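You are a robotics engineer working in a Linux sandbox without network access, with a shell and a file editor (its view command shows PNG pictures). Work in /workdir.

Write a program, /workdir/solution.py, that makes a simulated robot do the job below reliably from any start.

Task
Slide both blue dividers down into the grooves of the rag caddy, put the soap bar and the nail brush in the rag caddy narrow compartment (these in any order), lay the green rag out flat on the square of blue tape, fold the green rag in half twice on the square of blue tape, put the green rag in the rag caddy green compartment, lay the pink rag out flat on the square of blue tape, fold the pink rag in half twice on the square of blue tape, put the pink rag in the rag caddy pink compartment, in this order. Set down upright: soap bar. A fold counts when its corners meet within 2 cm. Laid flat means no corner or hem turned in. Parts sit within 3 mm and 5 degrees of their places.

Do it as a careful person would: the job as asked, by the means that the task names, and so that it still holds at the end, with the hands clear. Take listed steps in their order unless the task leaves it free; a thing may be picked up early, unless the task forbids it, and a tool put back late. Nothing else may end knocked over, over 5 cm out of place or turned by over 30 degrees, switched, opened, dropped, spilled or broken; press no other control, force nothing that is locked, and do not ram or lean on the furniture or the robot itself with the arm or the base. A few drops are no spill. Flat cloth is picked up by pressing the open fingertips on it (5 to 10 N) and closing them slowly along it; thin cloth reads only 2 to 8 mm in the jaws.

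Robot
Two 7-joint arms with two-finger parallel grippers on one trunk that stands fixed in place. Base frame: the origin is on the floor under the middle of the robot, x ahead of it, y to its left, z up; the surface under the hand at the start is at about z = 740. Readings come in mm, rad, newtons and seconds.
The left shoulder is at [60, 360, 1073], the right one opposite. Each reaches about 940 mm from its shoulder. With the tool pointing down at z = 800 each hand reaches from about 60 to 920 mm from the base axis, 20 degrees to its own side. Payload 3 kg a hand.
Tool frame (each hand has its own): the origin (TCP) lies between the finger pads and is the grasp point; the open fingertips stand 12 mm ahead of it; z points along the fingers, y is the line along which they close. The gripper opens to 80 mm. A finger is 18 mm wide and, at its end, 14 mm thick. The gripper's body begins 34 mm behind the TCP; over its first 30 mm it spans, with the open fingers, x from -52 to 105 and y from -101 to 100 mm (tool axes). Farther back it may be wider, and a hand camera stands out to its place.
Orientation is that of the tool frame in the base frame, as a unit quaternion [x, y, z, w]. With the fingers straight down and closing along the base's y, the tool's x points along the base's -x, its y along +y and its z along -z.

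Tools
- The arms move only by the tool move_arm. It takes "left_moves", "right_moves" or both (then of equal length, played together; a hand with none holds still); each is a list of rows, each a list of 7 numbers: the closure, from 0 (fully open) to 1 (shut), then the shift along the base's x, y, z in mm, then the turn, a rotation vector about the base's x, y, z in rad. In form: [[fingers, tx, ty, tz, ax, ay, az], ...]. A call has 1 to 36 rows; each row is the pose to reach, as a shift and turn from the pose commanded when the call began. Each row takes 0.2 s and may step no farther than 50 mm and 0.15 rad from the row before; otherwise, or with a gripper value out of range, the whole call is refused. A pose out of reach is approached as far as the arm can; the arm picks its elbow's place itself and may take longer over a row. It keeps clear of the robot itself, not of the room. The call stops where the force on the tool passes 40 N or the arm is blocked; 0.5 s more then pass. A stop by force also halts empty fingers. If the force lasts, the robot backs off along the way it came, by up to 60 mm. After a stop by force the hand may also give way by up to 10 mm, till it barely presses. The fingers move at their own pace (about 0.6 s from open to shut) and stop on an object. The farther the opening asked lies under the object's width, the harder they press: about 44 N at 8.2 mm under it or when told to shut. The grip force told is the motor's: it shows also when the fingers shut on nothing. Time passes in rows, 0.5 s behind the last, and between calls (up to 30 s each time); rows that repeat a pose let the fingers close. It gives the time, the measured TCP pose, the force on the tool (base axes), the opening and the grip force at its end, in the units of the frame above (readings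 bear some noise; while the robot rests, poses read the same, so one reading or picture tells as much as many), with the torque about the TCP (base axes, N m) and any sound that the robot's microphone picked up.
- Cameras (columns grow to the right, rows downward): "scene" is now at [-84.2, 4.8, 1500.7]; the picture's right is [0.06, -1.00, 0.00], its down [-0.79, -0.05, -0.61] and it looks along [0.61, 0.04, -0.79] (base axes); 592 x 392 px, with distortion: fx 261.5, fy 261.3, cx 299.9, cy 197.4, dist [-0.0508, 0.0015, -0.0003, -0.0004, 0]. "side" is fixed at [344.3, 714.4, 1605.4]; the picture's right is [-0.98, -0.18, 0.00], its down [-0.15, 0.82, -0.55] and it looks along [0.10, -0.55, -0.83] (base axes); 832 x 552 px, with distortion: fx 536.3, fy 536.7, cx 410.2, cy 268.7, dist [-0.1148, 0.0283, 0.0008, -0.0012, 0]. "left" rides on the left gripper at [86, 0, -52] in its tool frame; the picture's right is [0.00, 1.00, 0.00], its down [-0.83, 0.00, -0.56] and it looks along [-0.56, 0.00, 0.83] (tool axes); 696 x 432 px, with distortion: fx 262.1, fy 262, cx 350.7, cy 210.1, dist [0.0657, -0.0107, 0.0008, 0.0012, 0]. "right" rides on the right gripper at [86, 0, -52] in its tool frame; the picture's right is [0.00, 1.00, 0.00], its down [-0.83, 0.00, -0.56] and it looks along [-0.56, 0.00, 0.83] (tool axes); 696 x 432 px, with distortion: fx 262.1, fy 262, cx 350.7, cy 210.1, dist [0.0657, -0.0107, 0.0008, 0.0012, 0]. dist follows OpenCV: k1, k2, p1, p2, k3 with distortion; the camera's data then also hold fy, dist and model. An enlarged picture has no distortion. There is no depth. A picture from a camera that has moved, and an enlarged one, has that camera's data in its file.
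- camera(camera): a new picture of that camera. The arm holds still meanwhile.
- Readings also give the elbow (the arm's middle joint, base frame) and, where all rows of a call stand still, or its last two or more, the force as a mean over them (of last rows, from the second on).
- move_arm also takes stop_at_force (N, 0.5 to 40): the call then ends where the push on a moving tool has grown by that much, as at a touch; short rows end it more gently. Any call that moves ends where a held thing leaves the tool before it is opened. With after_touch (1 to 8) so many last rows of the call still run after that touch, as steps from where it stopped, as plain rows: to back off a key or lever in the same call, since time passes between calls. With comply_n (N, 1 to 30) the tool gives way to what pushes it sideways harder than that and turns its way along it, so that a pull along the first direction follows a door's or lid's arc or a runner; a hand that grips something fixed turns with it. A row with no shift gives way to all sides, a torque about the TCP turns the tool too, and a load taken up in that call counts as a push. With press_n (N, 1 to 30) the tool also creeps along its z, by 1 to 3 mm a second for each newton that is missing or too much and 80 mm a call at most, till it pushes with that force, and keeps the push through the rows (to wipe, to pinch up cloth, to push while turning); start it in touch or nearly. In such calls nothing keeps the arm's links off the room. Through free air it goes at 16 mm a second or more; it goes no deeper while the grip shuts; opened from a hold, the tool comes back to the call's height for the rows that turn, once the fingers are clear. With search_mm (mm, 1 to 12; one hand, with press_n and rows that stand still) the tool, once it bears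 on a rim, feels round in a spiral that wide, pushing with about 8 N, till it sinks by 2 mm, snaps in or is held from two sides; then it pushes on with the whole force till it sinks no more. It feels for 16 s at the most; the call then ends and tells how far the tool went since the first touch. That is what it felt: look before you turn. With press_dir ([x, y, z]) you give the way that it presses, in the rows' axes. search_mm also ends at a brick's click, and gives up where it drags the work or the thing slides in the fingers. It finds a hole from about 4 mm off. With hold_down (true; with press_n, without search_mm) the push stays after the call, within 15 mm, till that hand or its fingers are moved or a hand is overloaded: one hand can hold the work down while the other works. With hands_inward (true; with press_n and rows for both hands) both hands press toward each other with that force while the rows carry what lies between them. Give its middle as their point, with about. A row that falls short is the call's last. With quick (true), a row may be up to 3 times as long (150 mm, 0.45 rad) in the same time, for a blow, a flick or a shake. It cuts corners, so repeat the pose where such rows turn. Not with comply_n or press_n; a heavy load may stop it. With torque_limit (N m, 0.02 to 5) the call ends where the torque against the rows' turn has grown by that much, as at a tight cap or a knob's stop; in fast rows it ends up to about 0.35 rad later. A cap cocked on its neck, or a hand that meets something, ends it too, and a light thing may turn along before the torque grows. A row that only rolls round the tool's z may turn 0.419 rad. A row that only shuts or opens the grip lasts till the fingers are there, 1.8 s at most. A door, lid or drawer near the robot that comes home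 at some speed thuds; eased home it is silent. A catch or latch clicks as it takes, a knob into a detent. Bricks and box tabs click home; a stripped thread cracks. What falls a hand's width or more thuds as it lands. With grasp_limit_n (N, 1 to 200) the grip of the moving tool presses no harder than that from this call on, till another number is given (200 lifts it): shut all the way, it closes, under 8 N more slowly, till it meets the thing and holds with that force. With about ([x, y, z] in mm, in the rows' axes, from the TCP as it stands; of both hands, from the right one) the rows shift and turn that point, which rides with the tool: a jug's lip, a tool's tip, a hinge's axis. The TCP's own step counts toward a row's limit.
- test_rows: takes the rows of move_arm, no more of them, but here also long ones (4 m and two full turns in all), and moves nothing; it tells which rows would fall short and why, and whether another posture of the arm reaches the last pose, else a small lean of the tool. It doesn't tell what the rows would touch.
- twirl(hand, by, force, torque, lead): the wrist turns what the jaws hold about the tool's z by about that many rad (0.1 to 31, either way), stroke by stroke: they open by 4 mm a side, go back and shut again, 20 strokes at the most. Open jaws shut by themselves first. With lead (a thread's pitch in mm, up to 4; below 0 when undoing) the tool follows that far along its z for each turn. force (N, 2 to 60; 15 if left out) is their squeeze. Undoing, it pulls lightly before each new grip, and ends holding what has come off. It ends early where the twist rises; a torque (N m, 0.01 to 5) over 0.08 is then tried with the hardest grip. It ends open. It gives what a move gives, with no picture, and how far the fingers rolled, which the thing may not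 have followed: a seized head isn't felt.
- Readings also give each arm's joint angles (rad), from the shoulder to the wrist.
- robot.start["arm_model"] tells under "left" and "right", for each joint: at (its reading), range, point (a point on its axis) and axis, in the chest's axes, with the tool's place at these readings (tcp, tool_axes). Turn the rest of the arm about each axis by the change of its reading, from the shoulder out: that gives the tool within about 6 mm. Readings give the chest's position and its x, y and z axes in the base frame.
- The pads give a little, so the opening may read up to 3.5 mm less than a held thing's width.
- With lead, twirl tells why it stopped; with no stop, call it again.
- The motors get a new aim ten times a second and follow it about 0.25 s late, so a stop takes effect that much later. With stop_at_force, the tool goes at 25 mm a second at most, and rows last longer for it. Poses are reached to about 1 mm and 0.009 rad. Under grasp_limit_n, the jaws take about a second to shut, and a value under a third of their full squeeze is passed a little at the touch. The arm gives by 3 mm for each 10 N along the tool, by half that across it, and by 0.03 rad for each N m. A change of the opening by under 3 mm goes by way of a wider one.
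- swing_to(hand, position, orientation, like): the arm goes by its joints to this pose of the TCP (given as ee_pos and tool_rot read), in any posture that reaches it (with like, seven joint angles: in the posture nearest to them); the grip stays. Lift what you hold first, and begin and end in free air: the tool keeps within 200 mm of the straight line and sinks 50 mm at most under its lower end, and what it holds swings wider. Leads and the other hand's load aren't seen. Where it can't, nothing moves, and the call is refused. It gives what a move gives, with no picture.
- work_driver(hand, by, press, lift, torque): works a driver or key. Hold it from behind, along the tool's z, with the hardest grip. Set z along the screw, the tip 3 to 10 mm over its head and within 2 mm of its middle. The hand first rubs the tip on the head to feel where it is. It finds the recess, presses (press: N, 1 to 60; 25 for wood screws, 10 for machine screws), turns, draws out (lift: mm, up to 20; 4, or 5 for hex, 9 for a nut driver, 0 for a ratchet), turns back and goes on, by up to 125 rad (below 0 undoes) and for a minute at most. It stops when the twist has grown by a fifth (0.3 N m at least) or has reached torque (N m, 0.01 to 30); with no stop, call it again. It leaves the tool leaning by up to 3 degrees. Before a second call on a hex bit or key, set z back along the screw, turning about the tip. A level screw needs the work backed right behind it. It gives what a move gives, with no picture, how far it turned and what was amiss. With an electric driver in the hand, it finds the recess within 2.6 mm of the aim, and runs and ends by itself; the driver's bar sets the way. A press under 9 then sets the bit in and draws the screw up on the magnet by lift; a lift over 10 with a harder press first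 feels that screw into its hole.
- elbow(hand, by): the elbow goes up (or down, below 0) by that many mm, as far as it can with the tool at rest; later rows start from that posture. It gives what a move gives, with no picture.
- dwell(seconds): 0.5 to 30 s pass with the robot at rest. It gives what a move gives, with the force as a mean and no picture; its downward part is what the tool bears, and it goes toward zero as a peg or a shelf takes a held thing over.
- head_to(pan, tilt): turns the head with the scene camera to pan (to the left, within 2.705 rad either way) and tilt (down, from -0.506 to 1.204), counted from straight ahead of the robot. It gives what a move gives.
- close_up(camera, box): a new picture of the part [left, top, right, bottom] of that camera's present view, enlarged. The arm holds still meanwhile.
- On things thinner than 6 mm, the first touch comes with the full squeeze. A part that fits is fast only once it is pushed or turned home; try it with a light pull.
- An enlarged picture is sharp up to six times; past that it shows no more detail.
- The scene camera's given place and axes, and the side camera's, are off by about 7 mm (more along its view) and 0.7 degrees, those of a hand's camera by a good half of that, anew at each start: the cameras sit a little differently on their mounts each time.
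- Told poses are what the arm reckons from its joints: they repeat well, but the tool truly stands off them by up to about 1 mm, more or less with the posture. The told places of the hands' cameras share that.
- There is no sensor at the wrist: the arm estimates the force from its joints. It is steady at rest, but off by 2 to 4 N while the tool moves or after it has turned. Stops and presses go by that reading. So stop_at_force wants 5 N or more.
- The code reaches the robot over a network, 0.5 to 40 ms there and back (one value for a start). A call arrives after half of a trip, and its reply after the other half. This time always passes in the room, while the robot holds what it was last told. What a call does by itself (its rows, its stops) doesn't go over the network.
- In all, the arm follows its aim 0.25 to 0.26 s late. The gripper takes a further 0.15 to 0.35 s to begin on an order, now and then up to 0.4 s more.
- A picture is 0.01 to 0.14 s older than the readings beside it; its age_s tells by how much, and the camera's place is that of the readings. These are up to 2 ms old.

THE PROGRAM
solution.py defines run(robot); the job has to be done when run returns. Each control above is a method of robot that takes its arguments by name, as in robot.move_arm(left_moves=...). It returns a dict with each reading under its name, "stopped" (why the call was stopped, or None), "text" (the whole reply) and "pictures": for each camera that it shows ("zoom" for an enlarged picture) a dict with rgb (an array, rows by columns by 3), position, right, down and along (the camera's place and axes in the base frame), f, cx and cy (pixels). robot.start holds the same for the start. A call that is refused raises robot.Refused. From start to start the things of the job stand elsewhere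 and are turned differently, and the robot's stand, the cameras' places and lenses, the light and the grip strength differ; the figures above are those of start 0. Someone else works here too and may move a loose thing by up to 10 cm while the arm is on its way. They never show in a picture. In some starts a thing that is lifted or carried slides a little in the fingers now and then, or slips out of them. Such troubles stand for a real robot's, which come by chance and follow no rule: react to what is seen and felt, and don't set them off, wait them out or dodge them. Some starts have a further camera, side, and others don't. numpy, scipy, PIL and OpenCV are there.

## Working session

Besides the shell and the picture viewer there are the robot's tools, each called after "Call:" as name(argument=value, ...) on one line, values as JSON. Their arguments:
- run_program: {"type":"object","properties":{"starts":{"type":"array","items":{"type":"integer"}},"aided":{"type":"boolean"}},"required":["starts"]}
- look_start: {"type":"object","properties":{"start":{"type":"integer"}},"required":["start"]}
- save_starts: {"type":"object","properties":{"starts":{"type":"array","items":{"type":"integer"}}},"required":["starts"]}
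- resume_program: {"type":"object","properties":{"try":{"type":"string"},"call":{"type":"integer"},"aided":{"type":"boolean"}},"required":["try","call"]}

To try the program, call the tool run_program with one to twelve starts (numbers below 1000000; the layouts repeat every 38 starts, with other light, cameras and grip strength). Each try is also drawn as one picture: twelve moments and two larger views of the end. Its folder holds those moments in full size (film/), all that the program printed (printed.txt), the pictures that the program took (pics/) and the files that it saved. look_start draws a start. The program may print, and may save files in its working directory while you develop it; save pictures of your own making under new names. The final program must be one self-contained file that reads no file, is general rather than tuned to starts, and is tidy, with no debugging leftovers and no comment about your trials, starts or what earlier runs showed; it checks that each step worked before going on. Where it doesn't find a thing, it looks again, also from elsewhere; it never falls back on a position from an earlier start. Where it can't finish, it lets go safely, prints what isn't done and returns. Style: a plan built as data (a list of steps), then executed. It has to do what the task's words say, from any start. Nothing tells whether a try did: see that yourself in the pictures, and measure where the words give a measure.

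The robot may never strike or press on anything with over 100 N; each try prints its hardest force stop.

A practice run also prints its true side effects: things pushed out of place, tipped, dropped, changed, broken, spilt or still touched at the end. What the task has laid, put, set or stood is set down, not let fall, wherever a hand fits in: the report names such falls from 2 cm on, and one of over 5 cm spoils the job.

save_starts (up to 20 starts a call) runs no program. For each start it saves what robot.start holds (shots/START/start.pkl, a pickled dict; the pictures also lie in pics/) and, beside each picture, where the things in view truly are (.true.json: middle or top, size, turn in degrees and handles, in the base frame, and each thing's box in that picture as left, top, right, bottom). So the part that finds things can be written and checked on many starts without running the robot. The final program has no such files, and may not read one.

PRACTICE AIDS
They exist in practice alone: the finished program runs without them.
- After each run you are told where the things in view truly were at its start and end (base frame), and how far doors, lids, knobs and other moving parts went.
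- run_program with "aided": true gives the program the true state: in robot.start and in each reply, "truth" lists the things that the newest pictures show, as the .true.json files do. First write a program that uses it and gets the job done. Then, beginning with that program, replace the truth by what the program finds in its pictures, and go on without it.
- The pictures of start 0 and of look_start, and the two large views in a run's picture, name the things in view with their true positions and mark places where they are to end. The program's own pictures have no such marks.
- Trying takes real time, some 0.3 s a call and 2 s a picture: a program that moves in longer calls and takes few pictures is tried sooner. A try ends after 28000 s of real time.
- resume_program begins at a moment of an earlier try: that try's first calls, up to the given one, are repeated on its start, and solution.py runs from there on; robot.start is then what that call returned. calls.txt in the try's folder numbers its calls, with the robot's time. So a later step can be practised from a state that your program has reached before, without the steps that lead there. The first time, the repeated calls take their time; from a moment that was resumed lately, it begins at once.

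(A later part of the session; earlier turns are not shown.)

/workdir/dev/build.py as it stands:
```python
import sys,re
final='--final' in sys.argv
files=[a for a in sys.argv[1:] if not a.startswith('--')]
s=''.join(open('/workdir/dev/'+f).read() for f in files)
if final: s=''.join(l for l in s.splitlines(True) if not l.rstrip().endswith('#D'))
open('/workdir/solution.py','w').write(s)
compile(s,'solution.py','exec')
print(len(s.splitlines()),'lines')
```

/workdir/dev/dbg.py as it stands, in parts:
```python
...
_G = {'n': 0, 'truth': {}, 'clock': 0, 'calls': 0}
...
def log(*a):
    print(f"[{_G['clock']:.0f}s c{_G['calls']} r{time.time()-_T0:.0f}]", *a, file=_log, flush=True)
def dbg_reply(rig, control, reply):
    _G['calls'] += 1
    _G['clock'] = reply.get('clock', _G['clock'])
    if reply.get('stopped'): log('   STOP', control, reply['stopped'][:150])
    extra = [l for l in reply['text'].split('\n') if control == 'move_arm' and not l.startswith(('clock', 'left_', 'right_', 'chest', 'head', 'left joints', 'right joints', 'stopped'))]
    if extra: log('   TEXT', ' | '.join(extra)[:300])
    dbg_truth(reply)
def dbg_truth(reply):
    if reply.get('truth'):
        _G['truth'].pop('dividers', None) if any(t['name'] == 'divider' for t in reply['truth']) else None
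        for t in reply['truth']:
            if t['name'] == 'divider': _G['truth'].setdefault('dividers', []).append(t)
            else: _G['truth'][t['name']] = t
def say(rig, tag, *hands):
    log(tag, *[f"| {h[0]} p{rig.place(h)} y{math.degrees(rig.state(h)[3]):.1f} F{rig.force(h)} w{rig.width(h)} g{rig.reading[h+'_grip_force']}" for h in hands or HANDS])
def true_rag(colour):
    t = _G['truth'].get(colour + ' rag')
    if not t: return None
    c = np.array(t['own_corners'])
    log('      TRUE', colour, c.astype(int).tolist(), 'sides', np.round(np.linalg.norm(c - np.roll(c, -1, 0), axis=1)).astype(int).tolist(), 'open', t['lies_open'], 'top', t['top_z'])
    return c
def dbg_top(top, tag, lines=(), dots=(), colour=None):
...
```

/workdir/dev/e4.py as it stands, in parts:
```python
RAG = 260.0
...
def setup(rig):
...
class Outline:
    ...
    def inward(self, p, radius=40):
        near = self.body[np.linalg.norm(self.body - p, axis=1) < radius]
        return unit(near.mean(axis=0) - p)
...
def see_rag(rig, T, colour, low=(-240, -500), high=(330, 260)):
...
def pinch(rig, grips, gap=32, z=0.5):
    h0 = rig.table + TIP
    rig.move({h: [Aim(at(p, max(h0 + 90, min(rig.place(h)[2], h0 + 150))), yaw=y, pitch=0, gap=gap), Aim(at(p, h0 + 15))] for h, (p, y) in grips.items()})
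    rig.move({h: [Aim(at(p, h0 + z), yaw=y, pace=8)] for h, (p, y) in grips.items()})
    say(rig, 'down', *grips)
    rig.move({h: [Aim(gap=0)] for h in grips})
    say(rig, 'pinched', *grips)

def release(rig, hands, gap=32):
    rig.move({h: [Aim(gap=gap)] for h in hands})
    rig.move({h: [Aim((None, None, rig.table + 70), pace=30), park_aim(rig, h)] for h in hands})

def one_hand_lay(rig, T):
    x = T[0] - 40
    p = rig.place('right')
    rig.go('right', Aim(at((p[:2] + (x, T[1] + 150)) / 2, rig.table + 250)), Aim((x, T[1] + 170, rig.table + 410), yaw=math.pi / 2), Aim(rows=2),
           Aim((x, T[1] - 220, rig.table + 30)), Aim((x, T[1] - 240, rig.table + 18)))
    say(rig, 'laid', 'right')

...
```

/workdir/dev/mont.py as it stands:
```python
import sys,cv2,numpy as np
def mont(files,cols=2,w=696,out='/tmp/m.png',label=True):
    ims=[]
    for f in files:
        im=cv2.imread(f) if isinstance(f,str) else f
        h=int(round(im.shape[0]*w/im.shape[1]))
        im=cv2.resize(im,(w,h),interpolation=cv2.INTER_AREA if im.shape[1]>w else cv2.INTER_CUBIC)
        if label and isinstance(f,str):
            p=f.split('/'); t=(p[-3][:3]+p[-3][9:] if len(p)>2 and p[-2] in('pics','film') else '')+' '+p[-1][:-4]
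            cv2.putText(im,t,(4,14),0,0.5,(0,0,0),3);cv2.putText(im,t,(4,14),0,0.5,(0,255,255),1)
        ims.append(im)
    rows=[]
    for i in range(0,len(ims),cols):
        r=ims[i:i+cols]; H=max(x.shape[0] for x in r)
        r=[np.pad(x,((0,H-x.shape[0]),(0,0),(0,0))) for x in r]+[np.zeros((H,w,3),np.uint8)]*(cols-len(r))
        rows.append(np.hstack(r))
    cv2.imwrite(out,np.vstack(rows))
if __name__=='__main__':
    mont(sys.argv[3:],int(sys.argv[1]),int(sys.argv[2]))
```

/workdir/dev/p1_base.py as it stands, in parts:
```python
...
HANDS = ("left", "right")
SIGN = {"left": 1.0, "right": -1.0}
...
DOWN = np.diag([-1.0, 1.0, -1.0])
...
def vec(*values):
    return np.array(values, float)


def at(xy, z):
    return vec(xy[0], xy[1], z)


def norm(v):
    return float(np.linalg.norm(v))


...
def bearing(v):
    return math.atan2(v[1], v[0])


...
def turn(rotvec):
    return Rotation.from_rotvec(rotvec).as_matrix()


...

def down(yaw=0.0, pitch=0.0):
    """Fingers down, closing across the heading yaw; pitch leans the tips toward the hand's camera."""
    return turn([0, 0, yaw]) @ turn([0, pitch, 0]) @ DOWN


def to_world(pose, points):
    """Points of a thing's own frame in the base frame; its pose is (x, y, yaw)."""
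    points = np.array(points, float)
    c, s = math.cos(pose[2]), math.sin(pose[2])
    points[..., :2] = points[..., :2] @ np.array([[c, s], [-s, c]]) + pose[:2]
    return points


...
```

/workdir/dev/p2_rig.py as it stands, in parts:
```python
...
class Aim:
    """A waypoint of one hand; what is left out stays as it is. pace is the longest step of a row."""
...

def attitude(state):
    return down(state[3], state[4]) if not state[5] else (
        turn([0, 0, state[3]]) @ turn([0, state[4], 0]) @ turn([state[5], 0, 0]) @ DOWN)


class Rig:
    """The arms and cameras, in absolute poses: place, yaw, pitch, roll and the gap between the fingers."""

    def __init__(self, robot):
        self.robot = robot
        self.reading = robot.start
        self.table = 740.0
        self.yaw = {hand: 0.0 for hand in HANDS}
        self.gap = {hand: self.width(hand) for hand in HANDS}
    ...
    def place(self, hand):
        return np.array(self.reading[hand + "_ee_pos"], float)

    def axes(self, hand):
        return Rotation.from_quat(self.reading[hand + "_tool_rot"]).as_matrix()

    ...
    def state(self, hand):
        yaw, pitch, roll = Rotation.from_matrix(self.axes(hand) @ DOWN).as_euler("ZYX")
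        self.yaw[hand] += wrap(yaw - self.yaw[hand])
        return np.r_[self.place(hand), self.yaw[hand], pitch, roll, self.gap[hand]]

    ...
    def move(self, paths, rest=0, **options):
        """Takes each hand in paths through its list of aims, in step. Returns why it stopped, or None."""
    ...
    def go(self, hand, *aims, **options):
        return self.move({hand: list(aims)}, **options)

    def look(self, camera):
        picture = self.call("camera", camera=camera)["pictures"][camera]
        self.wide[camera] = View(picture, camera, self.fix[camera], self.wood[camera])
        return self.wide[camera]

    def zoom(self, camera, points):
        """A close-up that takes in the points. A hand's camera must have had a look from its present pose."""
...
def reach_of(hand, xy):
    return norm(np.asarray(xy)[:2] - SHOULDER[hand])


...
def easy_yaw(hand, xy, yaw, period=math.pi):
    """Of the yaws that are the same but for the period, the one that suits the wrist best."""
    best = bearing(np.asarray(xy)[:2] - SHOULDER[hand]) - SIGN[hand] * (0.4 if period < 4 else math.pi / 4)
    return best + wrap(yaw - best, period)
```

```bash
cd /workdir/runs; cat 005*12/log.txt | cut -c1-330;  grep -h -E 'calib|true tape|STOP|TEXT' 005*{13,7,1}/log.txt | cut -c1-330; python3 ../dev/mont.py 4 490 005*/d*.jpg
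```

```text
[12s c12 r16] calib [489.9 -40.9] -0.08 n [344, 343, 344, 344, 269, 268, 344] med 0.148 ('left', [0.46, 0.33, 0.04], [4.8, -1.1, 6.5]) ('right', [0.25, -0.42, -0.3], [4.6, 0.3, 0.1]) ('scene', [-0.54, -0.31, 0.45], [-1.1, -4.3, 0.8])
[12s c12 r16] true tape [490.0, -40.0, 740.0]
[12s c13 r17]       TRUE green [[357, -450, 742], [389, -370, 741], [381, -243, 741], [408, -431, 773]] sides [86, 127, 193, 63] open 0.25 top 794.0
[17s c15 r22] down | r p[ 376.  -263.4  754.6] y81.8 F[ 2.8 -0.6  5.2] w40.0 g0.1
[22s c16 r37] pinched | r p[ 375.8 -263.5  754.5] y81.6 F[ 2.1 -1.1  6.1] w3.7 g5.1
[28s c17 r58] laid | r p[ 450.7 -280.6  758.5] y90.2 F[ 2.7  2.  10.2] w3.5 g4.8
[34s c20 r71]       TRUE green [[458, -87, 741], [385, -113, 772], [468, -263, 762], [433, -203, 741]] sides [83, 172, 73, 119] open 0.34 top 774.0
[38s c22 r77] down | r p[513.4 -97.2 754.4] y53.7 F[ 1.6 -1.1  5.7] w40.5 g0.3
[43s c23 r93] pinched | r p[513.7 -96.8 754.6] y53.7 F[2.  0.9 7.6] w3.5 g4.7
[49s c24 r112] laid | r p[ 449.4 -281.8  755.9] y90.0 F[1.  1.5 6.5] w3.0 g2.6
[49s c25 r113]       TRUE green [[432, -238, 763], [391, -235, 741], [533, -76, 741], [468, -72, 754]] sides [47, 213, 66, 170] open 0.35 top 772.0
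[52s c26 r122]    TEXT left hand out of reach, approached as far as the arm can: row 11 (row 11: the arm would meet the other arm; short by 8.0 mm and 0.017 rad)
[54s c27 r127]    TEXT left hand out of reach, approached as far as the arm can: row 4 (row 4: the arm would meet the other arm; short by 11.0 mm and 0.0 rad)
[54s c27 r127] down | l p[ 435.6 -115.2  886.2] y-83.0 F[-1.4  1.7  0.2] w32.2 g0.1
[56s c28 r130] pinched | l p[ 435.6 -115.1  886.3] y-83.0 F[-1.9  2.2 -0.5] w0.0 g15.0
[62s c29 r152] laid2 | l p[380.1  39.8 754.4] y-90.2 F[-2.4  0.5  1. ] w0.0 g15.3 | r p[ 380.1 -121.8  754.6] y90.0 F[ 2.9 -0.7  4.3] w3.0 g3.1
[66s c32 r163]       TRUE green [[438, -87, 745], [530, -161, 749], [636, -59, 749], [601, -73, 743]] sides [118, 147, 38, 164] open 0.39 top 768.0
[12s c12 r16] calib [439.5 -90.3] -0.1 n [344, 342, 344, 344, 311, 230, 344] med 0.164 ('left', [0.07, -0.42, 0.22], [-3.1, -3.9, -3.0]) ('right', [0.04, 0.33, -0.03], [2.8, 5.7, 4.0]) ('scene', [0.06, 0.17, 0.29], [-3.6, -5.8, 14.4])
[12s c12 r16] true tape [440.0, -90.0, 740.0]
[18s c14 r22]    STOP move_arm stopped in row 11 (right hand): the arm was blocked (forearm on something outside); the commanded pose is now the measured one
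[18s c14 r22]    TEXT right hand out of reach, approached as far as the arm can: row 11 (row 11: the arm would meet the robot's body; short by 9.0 mm and 0.035 rad) | the right forearm leant on something, up to 101 N | hardest press of base, trunk or arm so far: 95 N | stops so far: 1
[19s c15 r23]    STOP move_arm stopped in row 3 (right hand): the arm was blocked (forearm on something outside); the commanded pose is now the measured one
[19s c15 r23]    TEXT the right forearm leant on something, up to 19 N | hardest press of base, trunk or arm so far: 95 N | stops so far: 2
[20s c16 r24]    TEXT hardest press of base, trunk or arm so far: 95 N | stops so far: 2
[26s c17 r30]    TEXT hardest press of base, trunk or arm so far: 95 N | stops so far: 2
[27s c18 r31]    TEXT hardest press of base, trunk or arm so far: 95 N | stops so far: 2
[30s c19 r35]    TEXT hardest press of base, trunk or arm so far: 95 N | stops so far: 2
[34s c21 r39]    TEXT right hand out of reach, approached as far as the arm can: row 11 (row 11: joint 4 at its end (1 is at the shoulder); short by 45.0 mm and 0.0 rad) | hardest press of base, trunk or arm so far: 95 N | stops so far: 2
[35s c22 r40]    TEXT right hand out of reach, approached as far as the arm can: row 1 (row 1: joint 4 at its end (1 is at the shoulder); short by 7.0 mm and 0.0 rad) | hardest press of base, trunk or arm so far: 95 N | stops so far: 2
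[36s c23 r41]    TEXT hardest press of base, trunk or arm so far: 95 N | stops so far: 2
[37s c24 r43]    TEXT right hand out of reach, approached as far as the arm can: row 2 (row 2: the arm would meet the robot's body; short by 43.0 mm and 0.0 rad) | hardest press of base, trunk or arm so far: 95 N | stops so far: 2
[41s c26 r48]    TEXT left hand out of reach, approached as far as the arm can: row 18 (row 18: the arm would meet the other arm; short by 18.0 mm and 0.052 rad) | hardest press of base, trunk or arm so far: 95 N | stops so far: 2
[42s c27 r49]    TEXT left hand out of reach, approached as far as the arm can: row 1 (row 1: the arm would meet the other arm; short by 5.0 mm and 0.0 rad) | hardest press of base, trunk or arm so far: 95 N | stops so far: 2
[43s c28 r50]    TEXT hardest press of base, trunk or arm so far: 95 N | stops so far: 2
[46s c29 r54]    TEXT right hand out of reach, approached as far as the arm can: row 1 (row 1: the arm would meet the robot's body; short by 13.0 mm and 0.0 rad) | hardest press of base, trunk or arm so far: 95 N | stops so far: 2
[48s c30 r54]    TEXT hardest press of base, trunk or arm so far: 95 N | stops so far: 2
[48s c31 r56]    TEXT right hand out of reach, approached as far as the arm can: row 1 (row 1: the arm would meet the robot's body; short by 9.0 mm and 0.0 rad) | hardest press of base, trunk or arm so far: 95 N | stops so far: 2
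[12s c12 r18] calib [439.7 -89. ] -0.33 n [308, 318, 300, 316, 266, 300, 313] med 0.156 ('left', [0.12, 0.57, 0.12], [2.3, 1.5, 4.3]) ('right', [0.12, 0.14, -0.22], [4.8, 1.7, 0.5]) ('scene', [0.38, -0.44, -0.18], [-6.4, -5.8, -6.6])
[12s c12 r18] true tape [440.0, -90.0, 740.0]
[55s c26 r117]    TEXT left hand out of reach, approached as far as the arm can: row 15 (row 15: the arm would meet the other arm; short by 33.0 mm and 0.122 rad)
[57s c27 r122]    TEXT left hand out of reach, approached as far as the arm can: row 6 (row 6: the arm would meet the other arm; short by 5.0 mm and 0.0 rad)
[64s c29 r142]    TEXT left hand out of reach, approached as far as the arm can: row 23 (row 23: the arm would meet the other arm; short by 19.0 mm and 0.0 rad)
[12s c12 r17] calib [492.1 -38.8] 0.44 n [318, 311, 314, 310, 286, 269, 319] med 0.301 ('left', [0.02, -0.36, 0.73], [-3.0, -4.3, -1.9]) ('right', [-0.26, 0.07, 0.55], [-2.9, 0.7, 0.6]) ('scene', [-0.08, -0.02, 0.4], [0.7, -5.8, -9.3])
[12s c12 r17] true tape [490.0, -40.0, 740.0]
```

View /tmp/m.png

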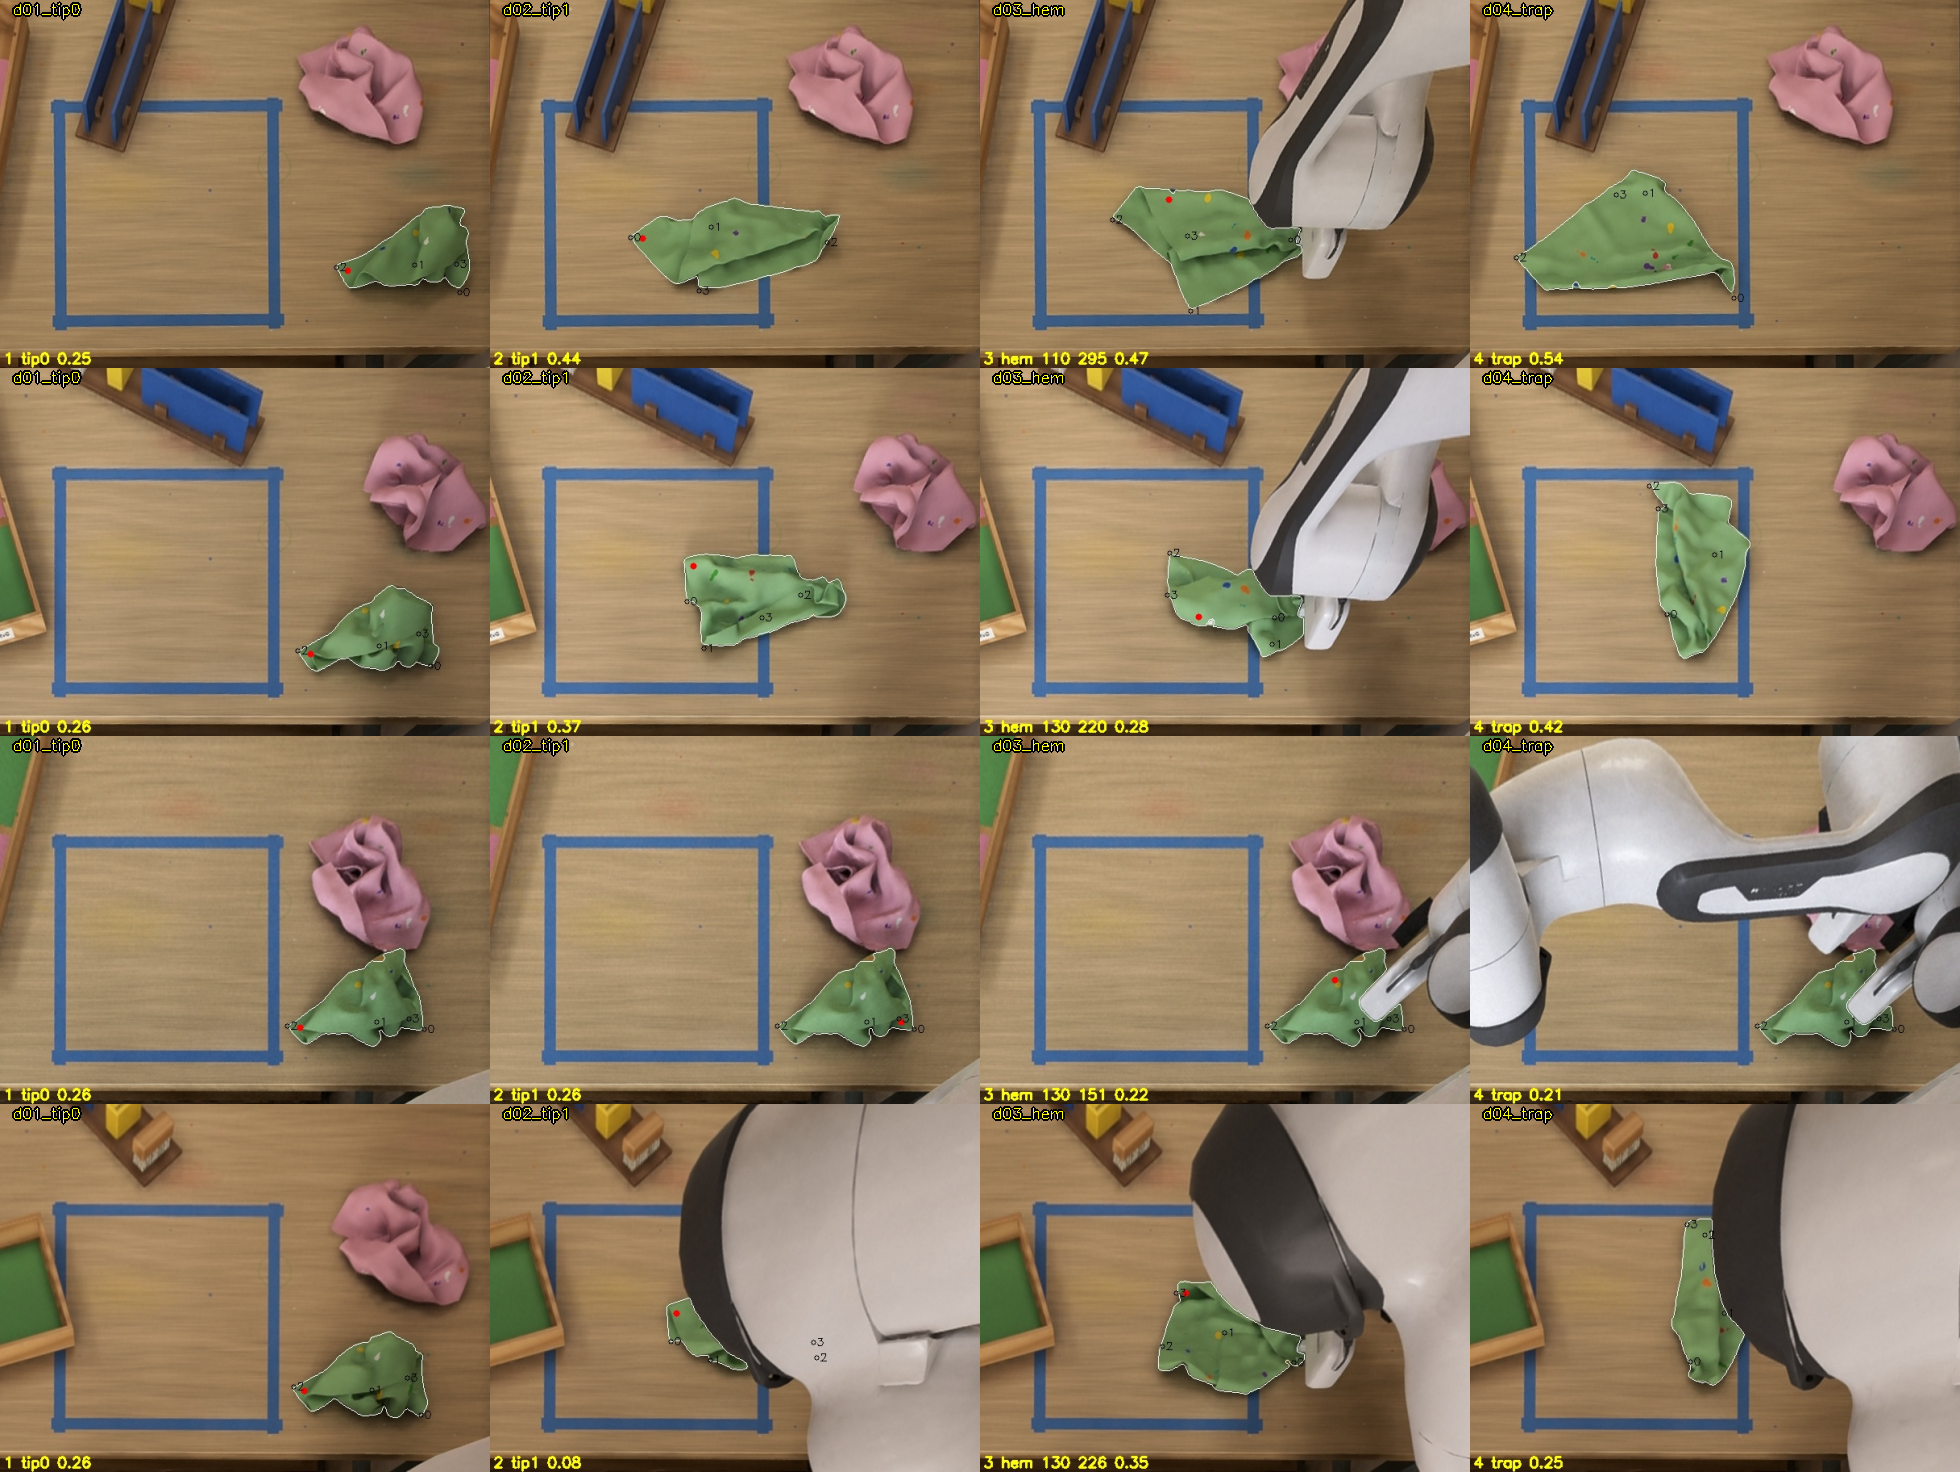

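```bash
cd /workdir/runs; ls 005_start13/film; python3 ../dev/mont.py 3 500 $(ls 005_start13/film/*.png | sed -n '2,7p')
```

```text
00_0s.png
01_5s.png
02_12s.png
03_12s.png
04_12s.png
05_18s.png
06_26s.png
07_34s.png
08_41s.png
09_41s.png
10_47s.png
11_48s.png
```

View /tmp/m.png

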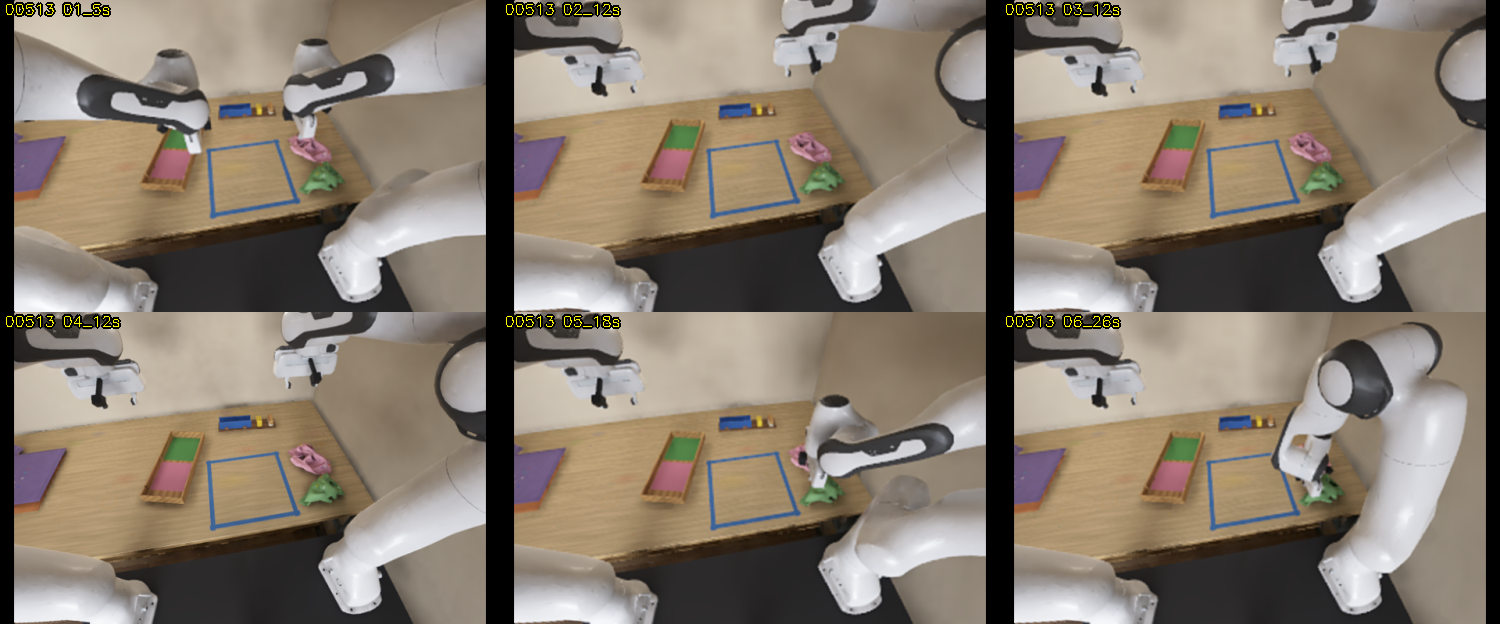

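```bash
cd /workdir/dev
python3 - <<'E'
s=open('p2_rig.py').read()
a=s.index('def attitude'); b=s.index('class Rig')
s=s[:a]+'''def attitude(state):
    """Fingers down and closing across the heading yaw; pitch leans the tips toward the hand's camera."""
    return turn([0, 0, state[3]]) @ turn([state[5], 0, 0]) @ turn([0, state[4], 0]) @ DOWN


'''+s[b:]
s=s.replace('yaw, pitch, roll = Rotation.from_matrix(self.axes(hand) @ DOWN).as_euler("ZYX")','yaw, roll, pitch = Rotation.from_matrix(self.axes(hand) @ DOWN).as_euler("ZXY")')
open('p2_rig.py','w').write(s)
s=open('p1_base.py').read()
a=s.index('def down('); b=s.index('def to_world')
s=s[:a]+s[b:]
open('p1_base.py','w').write(s)
s=open('dbg.py').read()
s=s.replace("g{rig.reading[h+'_grip_force']}\"","g{rig.reading[h+'_grip_force']} e{np.array(rig.reading[h+'_elbow']).astype(int)}\"")
s=s.replace("'stopped'))]","'stopped', 'hardest', 'stops so'))]")
open('dbg.py','w').write(s)
s=open('e4.py').read()
open('elib.py','w').write(s[:s.index('def one_hand_lay')])
E
cat > e5.py <<'E'
def other(h): return 'left' if h == 'right' else 'right'
HANG_Z = 1275.0
def hang_xy(holder): return vec(520, SIGN[holder] * 45)
def facing(h): return -SIGN[h] * math.pi / 2

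def scan(rig, holder, colour, z, n, step):
    free = other(holder); H = hang_xy(holder)
    y0 = facing(holder) - SIGN[holder] * 0.0 - step * (n - 1) / 2
    rig.move({holder: [Aim(), Aim(at(H, HANG_Z), yaw=y0, pitch=0)], free: [Aim((520, SIGN[free] * 230, 1120), yaw=facing(free), gap=80), Aim((H[0], H[1] + SIGN[free] * 250, z), pitch=-1.2)]}, rest=3)
    say(rig, 'scan')
    out = []
    for k in range(n):
        if k: rig.go(holder, Aim(yaw=y0 + k * step, rows=4), rest=1)
        v = rig.look(free)
        out.append(dict(rgb=v.rgb.astype(np.uint8), view=dict(position=v.place, right=v.axes[0], down=v.axes[1], along=v.axes[2], f=v.focal[0], fy=v.focal[1], cx=v.centre[0], cy=v.centre[1], dist=v.dist), wood=v.wood, state=rig.state(holder), colour=colour, truth=_G['truth'][colour + ' rag']))
    _G['n'] += 1
    pickle.dump(out, open(f'scan{_G["n"]}.pkl', 'wb'))
    return true_rag(colour)

def take(rig, holder, colour, k, inset, lift):
    free = other(holder); H = hang_xy(holder)
    c = np.array(_G['truth'][colour + ' rag']['own_corners'])[k]
    want = SIGN[free] * math.pi / 2
    y = rig.state(holder)[3] + want - bearing(c[:2] - H)
    y = easy_yaw(holder, H, y, 2 * math.pi)
    rig.go(holder, Aim(yaw=y), rest=4)
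    rig.look(free); c = true_rag(colour)[k]
    p = c + vec(0, -SIGN[free] * inset, lift)
    rig.go(free, Aim(p + vec(0, SIGN[free] * 90, 0), pitch=-1.57), Aim(p, pace=25))
    rig.look(free)
    rig.go(free, Aim(gap=0)); say(rig, 'took')
    rig.look(free); true_rag(colour)
    return p

def run(robot):
    dbg_truth(robot.start)
    rig = Rig(robot)
    T = setup(rig)
    colour = 'green' if abs(T[0] - 490) < 20 else 'pink'
    o = see_rag(rig, T, colour)
    ok = np.array([reach_of('right', p) > 320 and p[1] > T[1] - 380 for p in o.points])
    tip = o.points[np.argmax(np.linalg.norm(o.points - o.centre, axis=1) * ok)]
    d = o.inward(tip); g = tip + 17 * d
    pinch(rig, {'right': (g, easy_yaw('right', g, bearing(d)))}, gap=40, z=2)
    rig.go('right', Aim(at((g + hang_xy('right')) / 2, 1100)))
    c = scan(rig, 'right', colour, 1010, 6, 0.5)
    k = int(np.argmin(c[:, 2]))
    take(rig, 'right', colour, k, 0, 16)
    rig.go('right', Aim((520, -150, 1230), gap=0), Aim((520, -170, 1230), gap=80, rows=3), Aim((520, -280, 1200), yaw=1.57))
    rig.go('left', Aim((520, 45, 1150)))
    c = scan(rig, 'left', colour, 1010, 10, 0.5)
    H = hang_xy('left')
    k2 = max([(k + 1) % 4, (k + 3) % 4], key=lambda j: norm(c[j, :2] - (H + c[(k + 2) % 4, :2]) / 2))
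    p = take(rig, 'left', colour, k2, 12, 10)
    span = norm(p - rig.place('left')); log('span', span)
    z = 1100
    rig.move({'left': [Aim((600, T[1] + span / 2 - 25, 1200), yaw=-1.57), Aim((620, T[1] + span / 2, z))], 'right': [Aim((600, T[1] - span / 2 + 45, 1080), pitch=-0.8), Aim((620, T[1] - span / 2, z), pitch=0)]}, rest=3)
    say(rig, 'spread')
    rig.zoom('scene', np.array([[620, T[1] - 200, 1130], [620, T[1] + 200, 820]])); true_rag(colour)
    x0, x1 = T[0] + 215, T[0] - 112
    rig.move({h: [Aim((x0, None, 740 + 275)), Aim(rows=2), Aim((x0 - 110, None, 740 + 215), pace=40), Aim((x1 + 10, None, 740 + 22), pace=40), Aim((x1, None, 740 + 14), pace=10)] for h in HANDS})
    say(rig, 'laid')
    for h in HANDS: rig.look(h)
    release(rig, HANDS)
    say(rig, 'parked')
    o = see_rag(rig, T, colour)
    dbg_top(o.top, f'laid {o.area / RAG ** 2:.2f}', [o.points], [], colour)
E
python3 build.py p1_base.py p2_rig.py p3_fit.py p4_cal.py dbg.py elib.py e5.py
```

```text
626 lines
```

Call:
run_program(starts=[12,13,7,1,50,6], aided=true)

```text
start 12: the program ran to its end; ended at 93 s after 71 calls; force stops 0; side effects: none; picture: runs/006_start12/film.png
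truly, at the start (base frame, mm): rag caddy middle [577.0, 291.0, 760.0], turned -73.0 degrees; divider middle [764.0, -98.0, 769.0], turned 63.0 degrees; divider middle [725.0, -78.0, 769.0], turned 63.0 degrees; soap bar middle [805.0, 30.0, 764.0], turned 153.0 degrees; rag caddy narrow compartment top [743.0, 341.0, 746.0], turned -73.0 degrees; nail brush middle [834.0, 87.0, 764.0], turned 153.0 degrees; green rag middle [403.0, -366.0, 758.0], its own corners [[357.0, -450.0, 742.0], [389.0, -370.0, 741.0], [381.0, -243.0, 741.0], [408.0, -431.0, 773.0]], 25% lying open; square of blue tape top [490.0, -40.0, 740.0], turned -90.0 degrees; rag caddy green compartment top [473.0, 259.0, 746.0], turned -73.0 degrees; pink rag middle [617.0, -429.0, 758.0], its own corners [[653.0, -455.0, 741.0], [631.0, -344.0, 741.0], [637.0, -381.0, 743.0], [562.0, -499.0, 741.0]], 27% lying open; rag caddy pink compartment top [639.0, 310.0, 746.0], turned -73.0 degrees; divider board middle [774.0, -30.0, 750.0], turned 63.0 degrees
truly, at the end (base frame, mm): rag caddy middle [577.0, 291.0, 760.0], turned -73.0 degrees; divider middle [764.0, -98.0, 769.0], turned 63.0 degrees; divider middle [725.0, -78.0, 769.0], turned 63.0 degrees; soap bar middle [805.0, 30.0, 764.0], turned 153.0 degrees; rag caddy narrow compartment top [743.0, 341.0, 746.0], turned -73.0 degrees; nail brush middle [834.0, 87.0, 764.0], turned 153.0 degrees; green rag middle [411.0, -107.0, 746.0], its own corners [[363.0, 79.0, 757.0], [442.0, -161.0, 743.0], [514.0, -196.0, 747.0], [337.0, -163.0, 750.0]], 35% lying open; square of blue tape top [490.0, -40.0, 740.0], turned -90.0 degrees; rag caddy green compartment top [473.0, 259.0, 746.0], turned -73.0 degrees; pink rag middle [617.0, -429.0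, 758.0], its own corners [[653.0, -455.0, 741.0], [631.0, -344.0, 741.0], [637.0, -381.0, 743.0], [562.0, -499.0, 741.0]], 27% lying open; rag caddy pink compartment top [639.0, 310.0, 746.0], turned -73.0 degrees

start 13: the program ran to its end; ended at 97 s after 71 calls; force stops 0; side effects: none; picture: runs/006_start13/film.png
truly, at the start (base frame, mm): rag caddy middle [612.0, 223.0, 760.0], turned 75.0 degrees; divider middle [828.0, -83.0, 769.0], turned -94.0 degrees; divider middle [872.0, -86.0, 769.0], turned -94.0 degrees; soap bar middle [841.0, -217.0, 764.0], turned -4.0 degrees; rag caddy narrow compartment top [444.0, 267.0, 746.0], turned 75.0 degrees; nail brush middle [837.0, -281.0, 764.0], turned -4.0 degrees; green rag middle [351.0, -393.0, 757.0], its own corners [[315.0, -489.0, 741.0], [326.0, -415.0, 741.0], [320.0, -277.0, 741.0], [331.0, -465.0, 761.0]], 26% lying open; square of blue tape top [440.0, -90.0, 740.0], turned -90.0 degrees; rag caddy green compartment top [717.0, 196.0, 746.0], turned 75.0 degrees; pink rag middle [541.0, -398.0, 758.0], its own corners [[589.0, -446.0, 741.0], [600.0, -308.0, 748.0], [562.0, -336.0, 756.0], [459.0, -473.0, 741.0]], 36% lying open; rag caddy pink compartment top [549.0, 240.0, 746.0], turned 75.0 degrees
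truly, at the end (base frame, mm): rag caddy middle [612.0, 223.0, 760.0], turned 75.0 degrees; divider middle [828.0, -83.0, 769.0], turned -94.0 degrees; divider middle [872.0, -86.0, 769.0], turned -94.0 degrees; soap bar middle [841.0, -217.0, 764.0], turned -4.0 degrees; rag caddy narrow compartment top [444.0, 267.0, 746.0], turned 75.0 degrees; nail brush middle [837.0, -281.0, 764.0], turned -4.0 degrees; green rag middle [351.0, -393.0, 757.0], its own corners [[315.0, -489.0, 741.0], [326.0, -415.0, 741.0], [320.0, -277.0, 741.0], [331.0, -464.0, 761.0]], 26% lying open; square of blue tape top [440.0, -90.0, 740.0], turned -90.0 degrees; rag caddy green compartment top [717.0, 196.0, 746.0], turned 75.0 degrees; pink rag middle [357.0, -157.0, 747.0], its own corners [[286.0, -204.0, 741.0], [323.0, 8.0, 741.0], [360.0, -230.0, 741.0], [425.0, -260.0, 741.0]], 43% lying open; rag caddy pink compartment top [549.0, 240.0, 746.0], turned 75.0 degrees

start 7: the program ran to its end; ended at 87 s after 71 calls; force stops 2, the hardest at 40 N; side effects: none; picture: runs/006_start7/film.png
truly, at the start (base frame, mm): rag caddy middle [426.0, 270.0, 760.0], turned 16.0 degrees; divider middle [817.0, 86.0, 769.0], turned -137.0 degrees; divider middle [847.0, 54.0, 769.0], turned -137.0 degrees; soap bar middle [734.0, -20.0, 764.0], turned -47.0 degrees; rag caddy narrow compartment top [378.0, 437.0, 746.0], turned 16.0 degrees; nail brush middle [688.0, -64.0, 764.0], turned -47.0 degrees; green rag middle [342.0, -401.0, 758.0], its own corners [[287.0, -483.0, 742.0], [326.0, -406.0, 741.0], [331.0, -285.0, 741.0], [345.0, -462.0, 762.0]], 25% lying open; square of blue tape top [440.0, -90.0, 740.0], turned -90.0 degrees; rag caddy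 green compartment top [456.0, 165.0, 746.0], turned 16.0 degrees; pink rag middle [551.0, -442.0, 756.0], its own corners [[591.0, -467.0, 741.0], [577.0, -343.0, 742.0], [569.0, -385.0, 743.0], [483.0, -537.0, 741.0]], 36% lying open; rag caddy pink compartment top [408.0, 332.0, 746.0], turned 16.0 degrees; divider board middle [784.0, 26.0, 750.0], turned -137.0 degrees
truly, at the end (base frame, mm): rag caddy middle [426.0, 270.0, 760.0], turned 16.0 degrees; divider middle [817.0, 86.0, 769.0], turned -137.0 degrees; divider middle [847.0, 54.0, 769.0], turned -137.0 degrees; soap bar middle [734.0, -20.0, 764.0], turned -47.0 degrees; rag caddy narrow compartment top [378.0, 437.0, 746.0], turned 16.0 degrees; nail brush middle [688.0, -64.0, 764.0], turned -47.0 degrees; green rag middle [342.0, -401.0, 758.0], its own corners [[287.0, -483.0, 742.0], [326.0, -406.0, 741.0], [331.0, -285.0, 741.0], [345.0, -462.0, 762.0]], 25% lying open; square of blue tape top [440.0, -90.0, 740.0], turned -90.0 degrees; rag caddy green compartment top [456.0, 165.0, 746.0], turned 16.0 degrees; pink rag middle [551.0, -444.0, 756.0], its own corners [[591.0, -473.0, 741.0], [596.0, -348.0, 741.0], [572.0, -396.0, 743.0], [477.0, -534.0, 741.0]], 37% lying open; rag caddy pink compartment top [408.0, 332.0, 746.0], turned 16.0 degrees

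start 1: the program ran to its end; ended at 90 s after 71 calls; force stops 0; side effects: none; picture: runs/006_start1/film.png
truly, at the start (base frame, mm): rag caddy middle [593.0, 296.0, 760.0], turned -100.0 degrees; divider middle [679.0, 12.0, 769.0], turned -19.0 degrees; divider middle [693.0, 54.0, 769.0], turned -19.0 degrees; soap bar middle [812.0, -11.0, 764.0], turned 71.0 degrees; rag caddy narrow compartment top [764.0, 264.0, 746.0], turned -100.0 degrees; nail brush middle [872.0, -32.0, 764.0], turned 71.0 degrees; green rag middle [420.0, -421.0, 760.0], its own corners [[368.0, -492.0, 744.0], [411.0, -423.0, 741.0], [407.0, -301.0, 741.0], [412.0, -487.0, 762.0]], 24% lying open; square of blue tape top [490.0, -40.0, 740.0], turned -90.0 degrees; rag caddy green compartment top [486.0, 316.0, 746.0], turned -100.0 degrees; pink rag middle [674.0, -333.0, 758.0], its own corners [[708.0, -378.0, 743.0], [728.0, -243.0, 744.0], [705.0, -269.0, 744.0], [608.0, -415.0, 741.0]], 30% lying open; rag caddy pink compartment top [657.0, 284.0, 746.0], turned -100.0 degrees; divider board middle [747.0, 12.0, 750.0], turned -19.0 degrees
truly, at the end (base frame, mm): rag caddy middle [593.0, 296.0, 760.0], turned -100.0 degrees; divider middle [679.0, 12.0, 769.0], turned -19.0 degrees; divider middle [693.0, 54.0, 769.0], turned -19.0 degrees; soap bar middle [812.0, -11.0, 764.0], turned 71.0 degrees; rag caddy narrow compartment top [764.0, 264.0, 746.0], turned -100.0 degrees; nail brush middle [872.0, -32.0, 764.0], turned 71.0 degrees; green rag middle [457.0, -91.0, 744.0], its own corners [[379.0, 84.0, 750.0], [380.0, -173.0, 742.0], [610.0, -212.0, 744.0], [352.0, -152.0, 741.0]], 51% lying open; square of blue tape top [490.0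, -40.0, 740.0], turned -90.0 degrees; rag caddy green compartment top [486.0, 316.0, 746.0], turned -100.0 degrees; pink rag middle [674.0, -333.0, 758.0], its own corners [[708.0, -378.0, 743.0], [728.0, -243.0, 744.0], [705.0, -269.0, 744.0], [608.0, -415.0, 741.0]], 30% lying open; rag caddy pink compartment top [657.0, 284.0, 746.0], turned -100.0 degrees

start 50: the program ran to its end; ended at 95 s after 71 calls; force stops 0; side effects: none; picture: runs/006_start50/film.png
truly, at the start (base frame, mm): rag caddy middle [577.0, 291.0, 760.0], turned -73.0 degrees; divider middle [764.0, -98.0, 769.0], turned 63.0 degrees; divider middle [725.0, -78.0, 769.0], turned 63.0 degrees; soap bar middle [805.0, 30.0, 764.0], turned 153.0 degrees; rag caddy narrow compartment top [743.0, 341.0, 746.0], turned -73.0 degrees; nail brush middle [834.0, 87.0, 764.0], turned 153.0 degrees; green rag middle [403.0, -366.0, 758.0], its own corners [[357.0, -450.0, 742.0], [389.0, -370.0, 741.0], [381.0, -243.0, 741.0], [408.0, -431.0, 773.0]], 25% lying open; square of blue tape top [490.0, -40.0, 740.0], turned -90.0 degrees; rag caddy green compartment top [473.0, 259.0, 746.0], turned -73.0 degrees; pink rag middle [617.0, -429.0, 758.0], its own corners [[653.0, -455.0, 741.0], [631.0, -344.0, 741.0], [637.0, -381.0, 743.0], [562.0, -499.0, 741.0]], 27% lying open; rag caddy pink compartment top [639.0, 310.0, 746.0], turned -73.0 degrees; divider board middle [774.0, -30.0, 750.0], turned 63.0 degrees
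truly, at the end (base frame, mm): rag caddy middle [577.0, 291.0, 760.0], turned -73.0 degrees; divider middle [764.0, -98.0, 769.0], turned 63.0 degrees; divider middle [725.0, -78.0, 769.0], turned 63.0 degrees; soap bar middle [805.0, 30.0, 764.0], turned 153.0 degrees; rag caddy narrow compartment top [743.0, 341.0, 746.0], turned -73.0 degrees; nail brush middle [834.0, 87.0, 764.0], turned 153.0 degrees; green rag middle [483.0, -58.0, 742.0], its own corners [[361.0, 85.0, 744.0], [618.0, 57.0, 741.0], [603.0, -205.0, 744.0], [346.0, -171.0, 741.0]], 96% lying open; square of blue tape top [490.0, -40.0, 740.0], turned -90.0 degrees; rag caddy green compartment top [473.0, 259.0, 746.0], turned -73.0 degrees; pink rag middle [617.0, -429.0, 758.0], its own corners [[653.0, -455.0, 741.0], [631.0, -344.0, 741.0], [637.0, -381.0, 743.0], [562.0, -499.0, 741.0]], 27% lying open; rag caddy pink compartment top [639.0, 310.0, 746.0], turned -73.0 degrees

start 6: the program ran to its end; ended at 84 s after 71 calls; force stops 3, the hardest at 40 N; side effects: none; picture: runs/006_start6/film.png
truly, at the start (base frame, mm): rag caddy middle [485.0, 325.0, 760.0], turned -81.0 degrees; divider middle [691.0, -113.0, 769.0], turned 7.0 degrees; divider middle [685.0, -70.0, 769.0], turned 7.0 degrees; soap bar middle [820.0, -76.0, 764.0], turned 97.0 degrees; rag caddy narrow compartment top [656.0, 351.0, 746.0], turned -81.0 degrees; nail brush middle [884.0, -68.0, 764.0], turned 97.0 degrees; green rag middle [362.0, -323.0, 758.0], its own corners [[298.0, -394.0, 741.0], [335.0, -336.0, 741.0], [379.0, -216.0, 741.0], [331.0, -315.0, 774.0]], 24% lying open; square of blue tape top [440.0, -90.0, 740.0], turned -90.0 degrees; rag caddy green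 compartment top [377.0, 308.0, 746.0], turned -81.0 degrees; pink rag middle [557.0, -342.0, 757.0], its own corners [[593.0, -379.0, 743.0], [603.0, -256.0, 748.0], [549.0, -236.0, 742.0], [483.0, -444.0, 741.0]], 36% lying open; rag caddy pink compartment top [549.0, 335.0, 746.0], turned -81.0 degrees; divider board middle [753.0, -84.0, 750.0], turned 7.0 degrees
truly, at the end (base frame, mm): rag caddy middle [485.0, 325.0, 760.0], turned -81.0 degrees; divider middle [691.0, -113.0, 769.0], turned 7.0 degrees; divider middle [685.0, -70.0, 769.0], turned 7.0 degrees; soap bar middle [820.0, -76.0, 764.0], turned 97.0 degrees; rag caddy narrow compartment top [656.0, 351.0, 746.0], turned -81.0 degrees; nail brush middle [884.0, -68.0, 764.0], turned 97.0 degrees; green rag middle [362.0, -323.0, 758.0], its own corners [[298.0, -394.0, 741.0], [335.0, -336.0, 741.0], [379.0, -216.0, 741.0], [331.0, -315.0, 774.0]], 24% lying open; square of blue tape top [440.0, -90.0, 740.0], turned -90.0 degrees; rag caddy green compartment top [377.0, 308.0, 746.0], turned -81.0 degrees; pink rag middle [557.0, -342.0, 757.0], its own corners [[593.0, -379.0, 742.0], [603.0, -256.0, 749.0], [549.0, -236.0, 743.0], [481.0, -445.0, 741.0]], 36% lying open; rag caddy pink compartment top [549.0, 335.0, 746.0], turned -81.0 degrees; divider board middle [753.0, -84.0, 750.0], turned 7.0 degrees
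```

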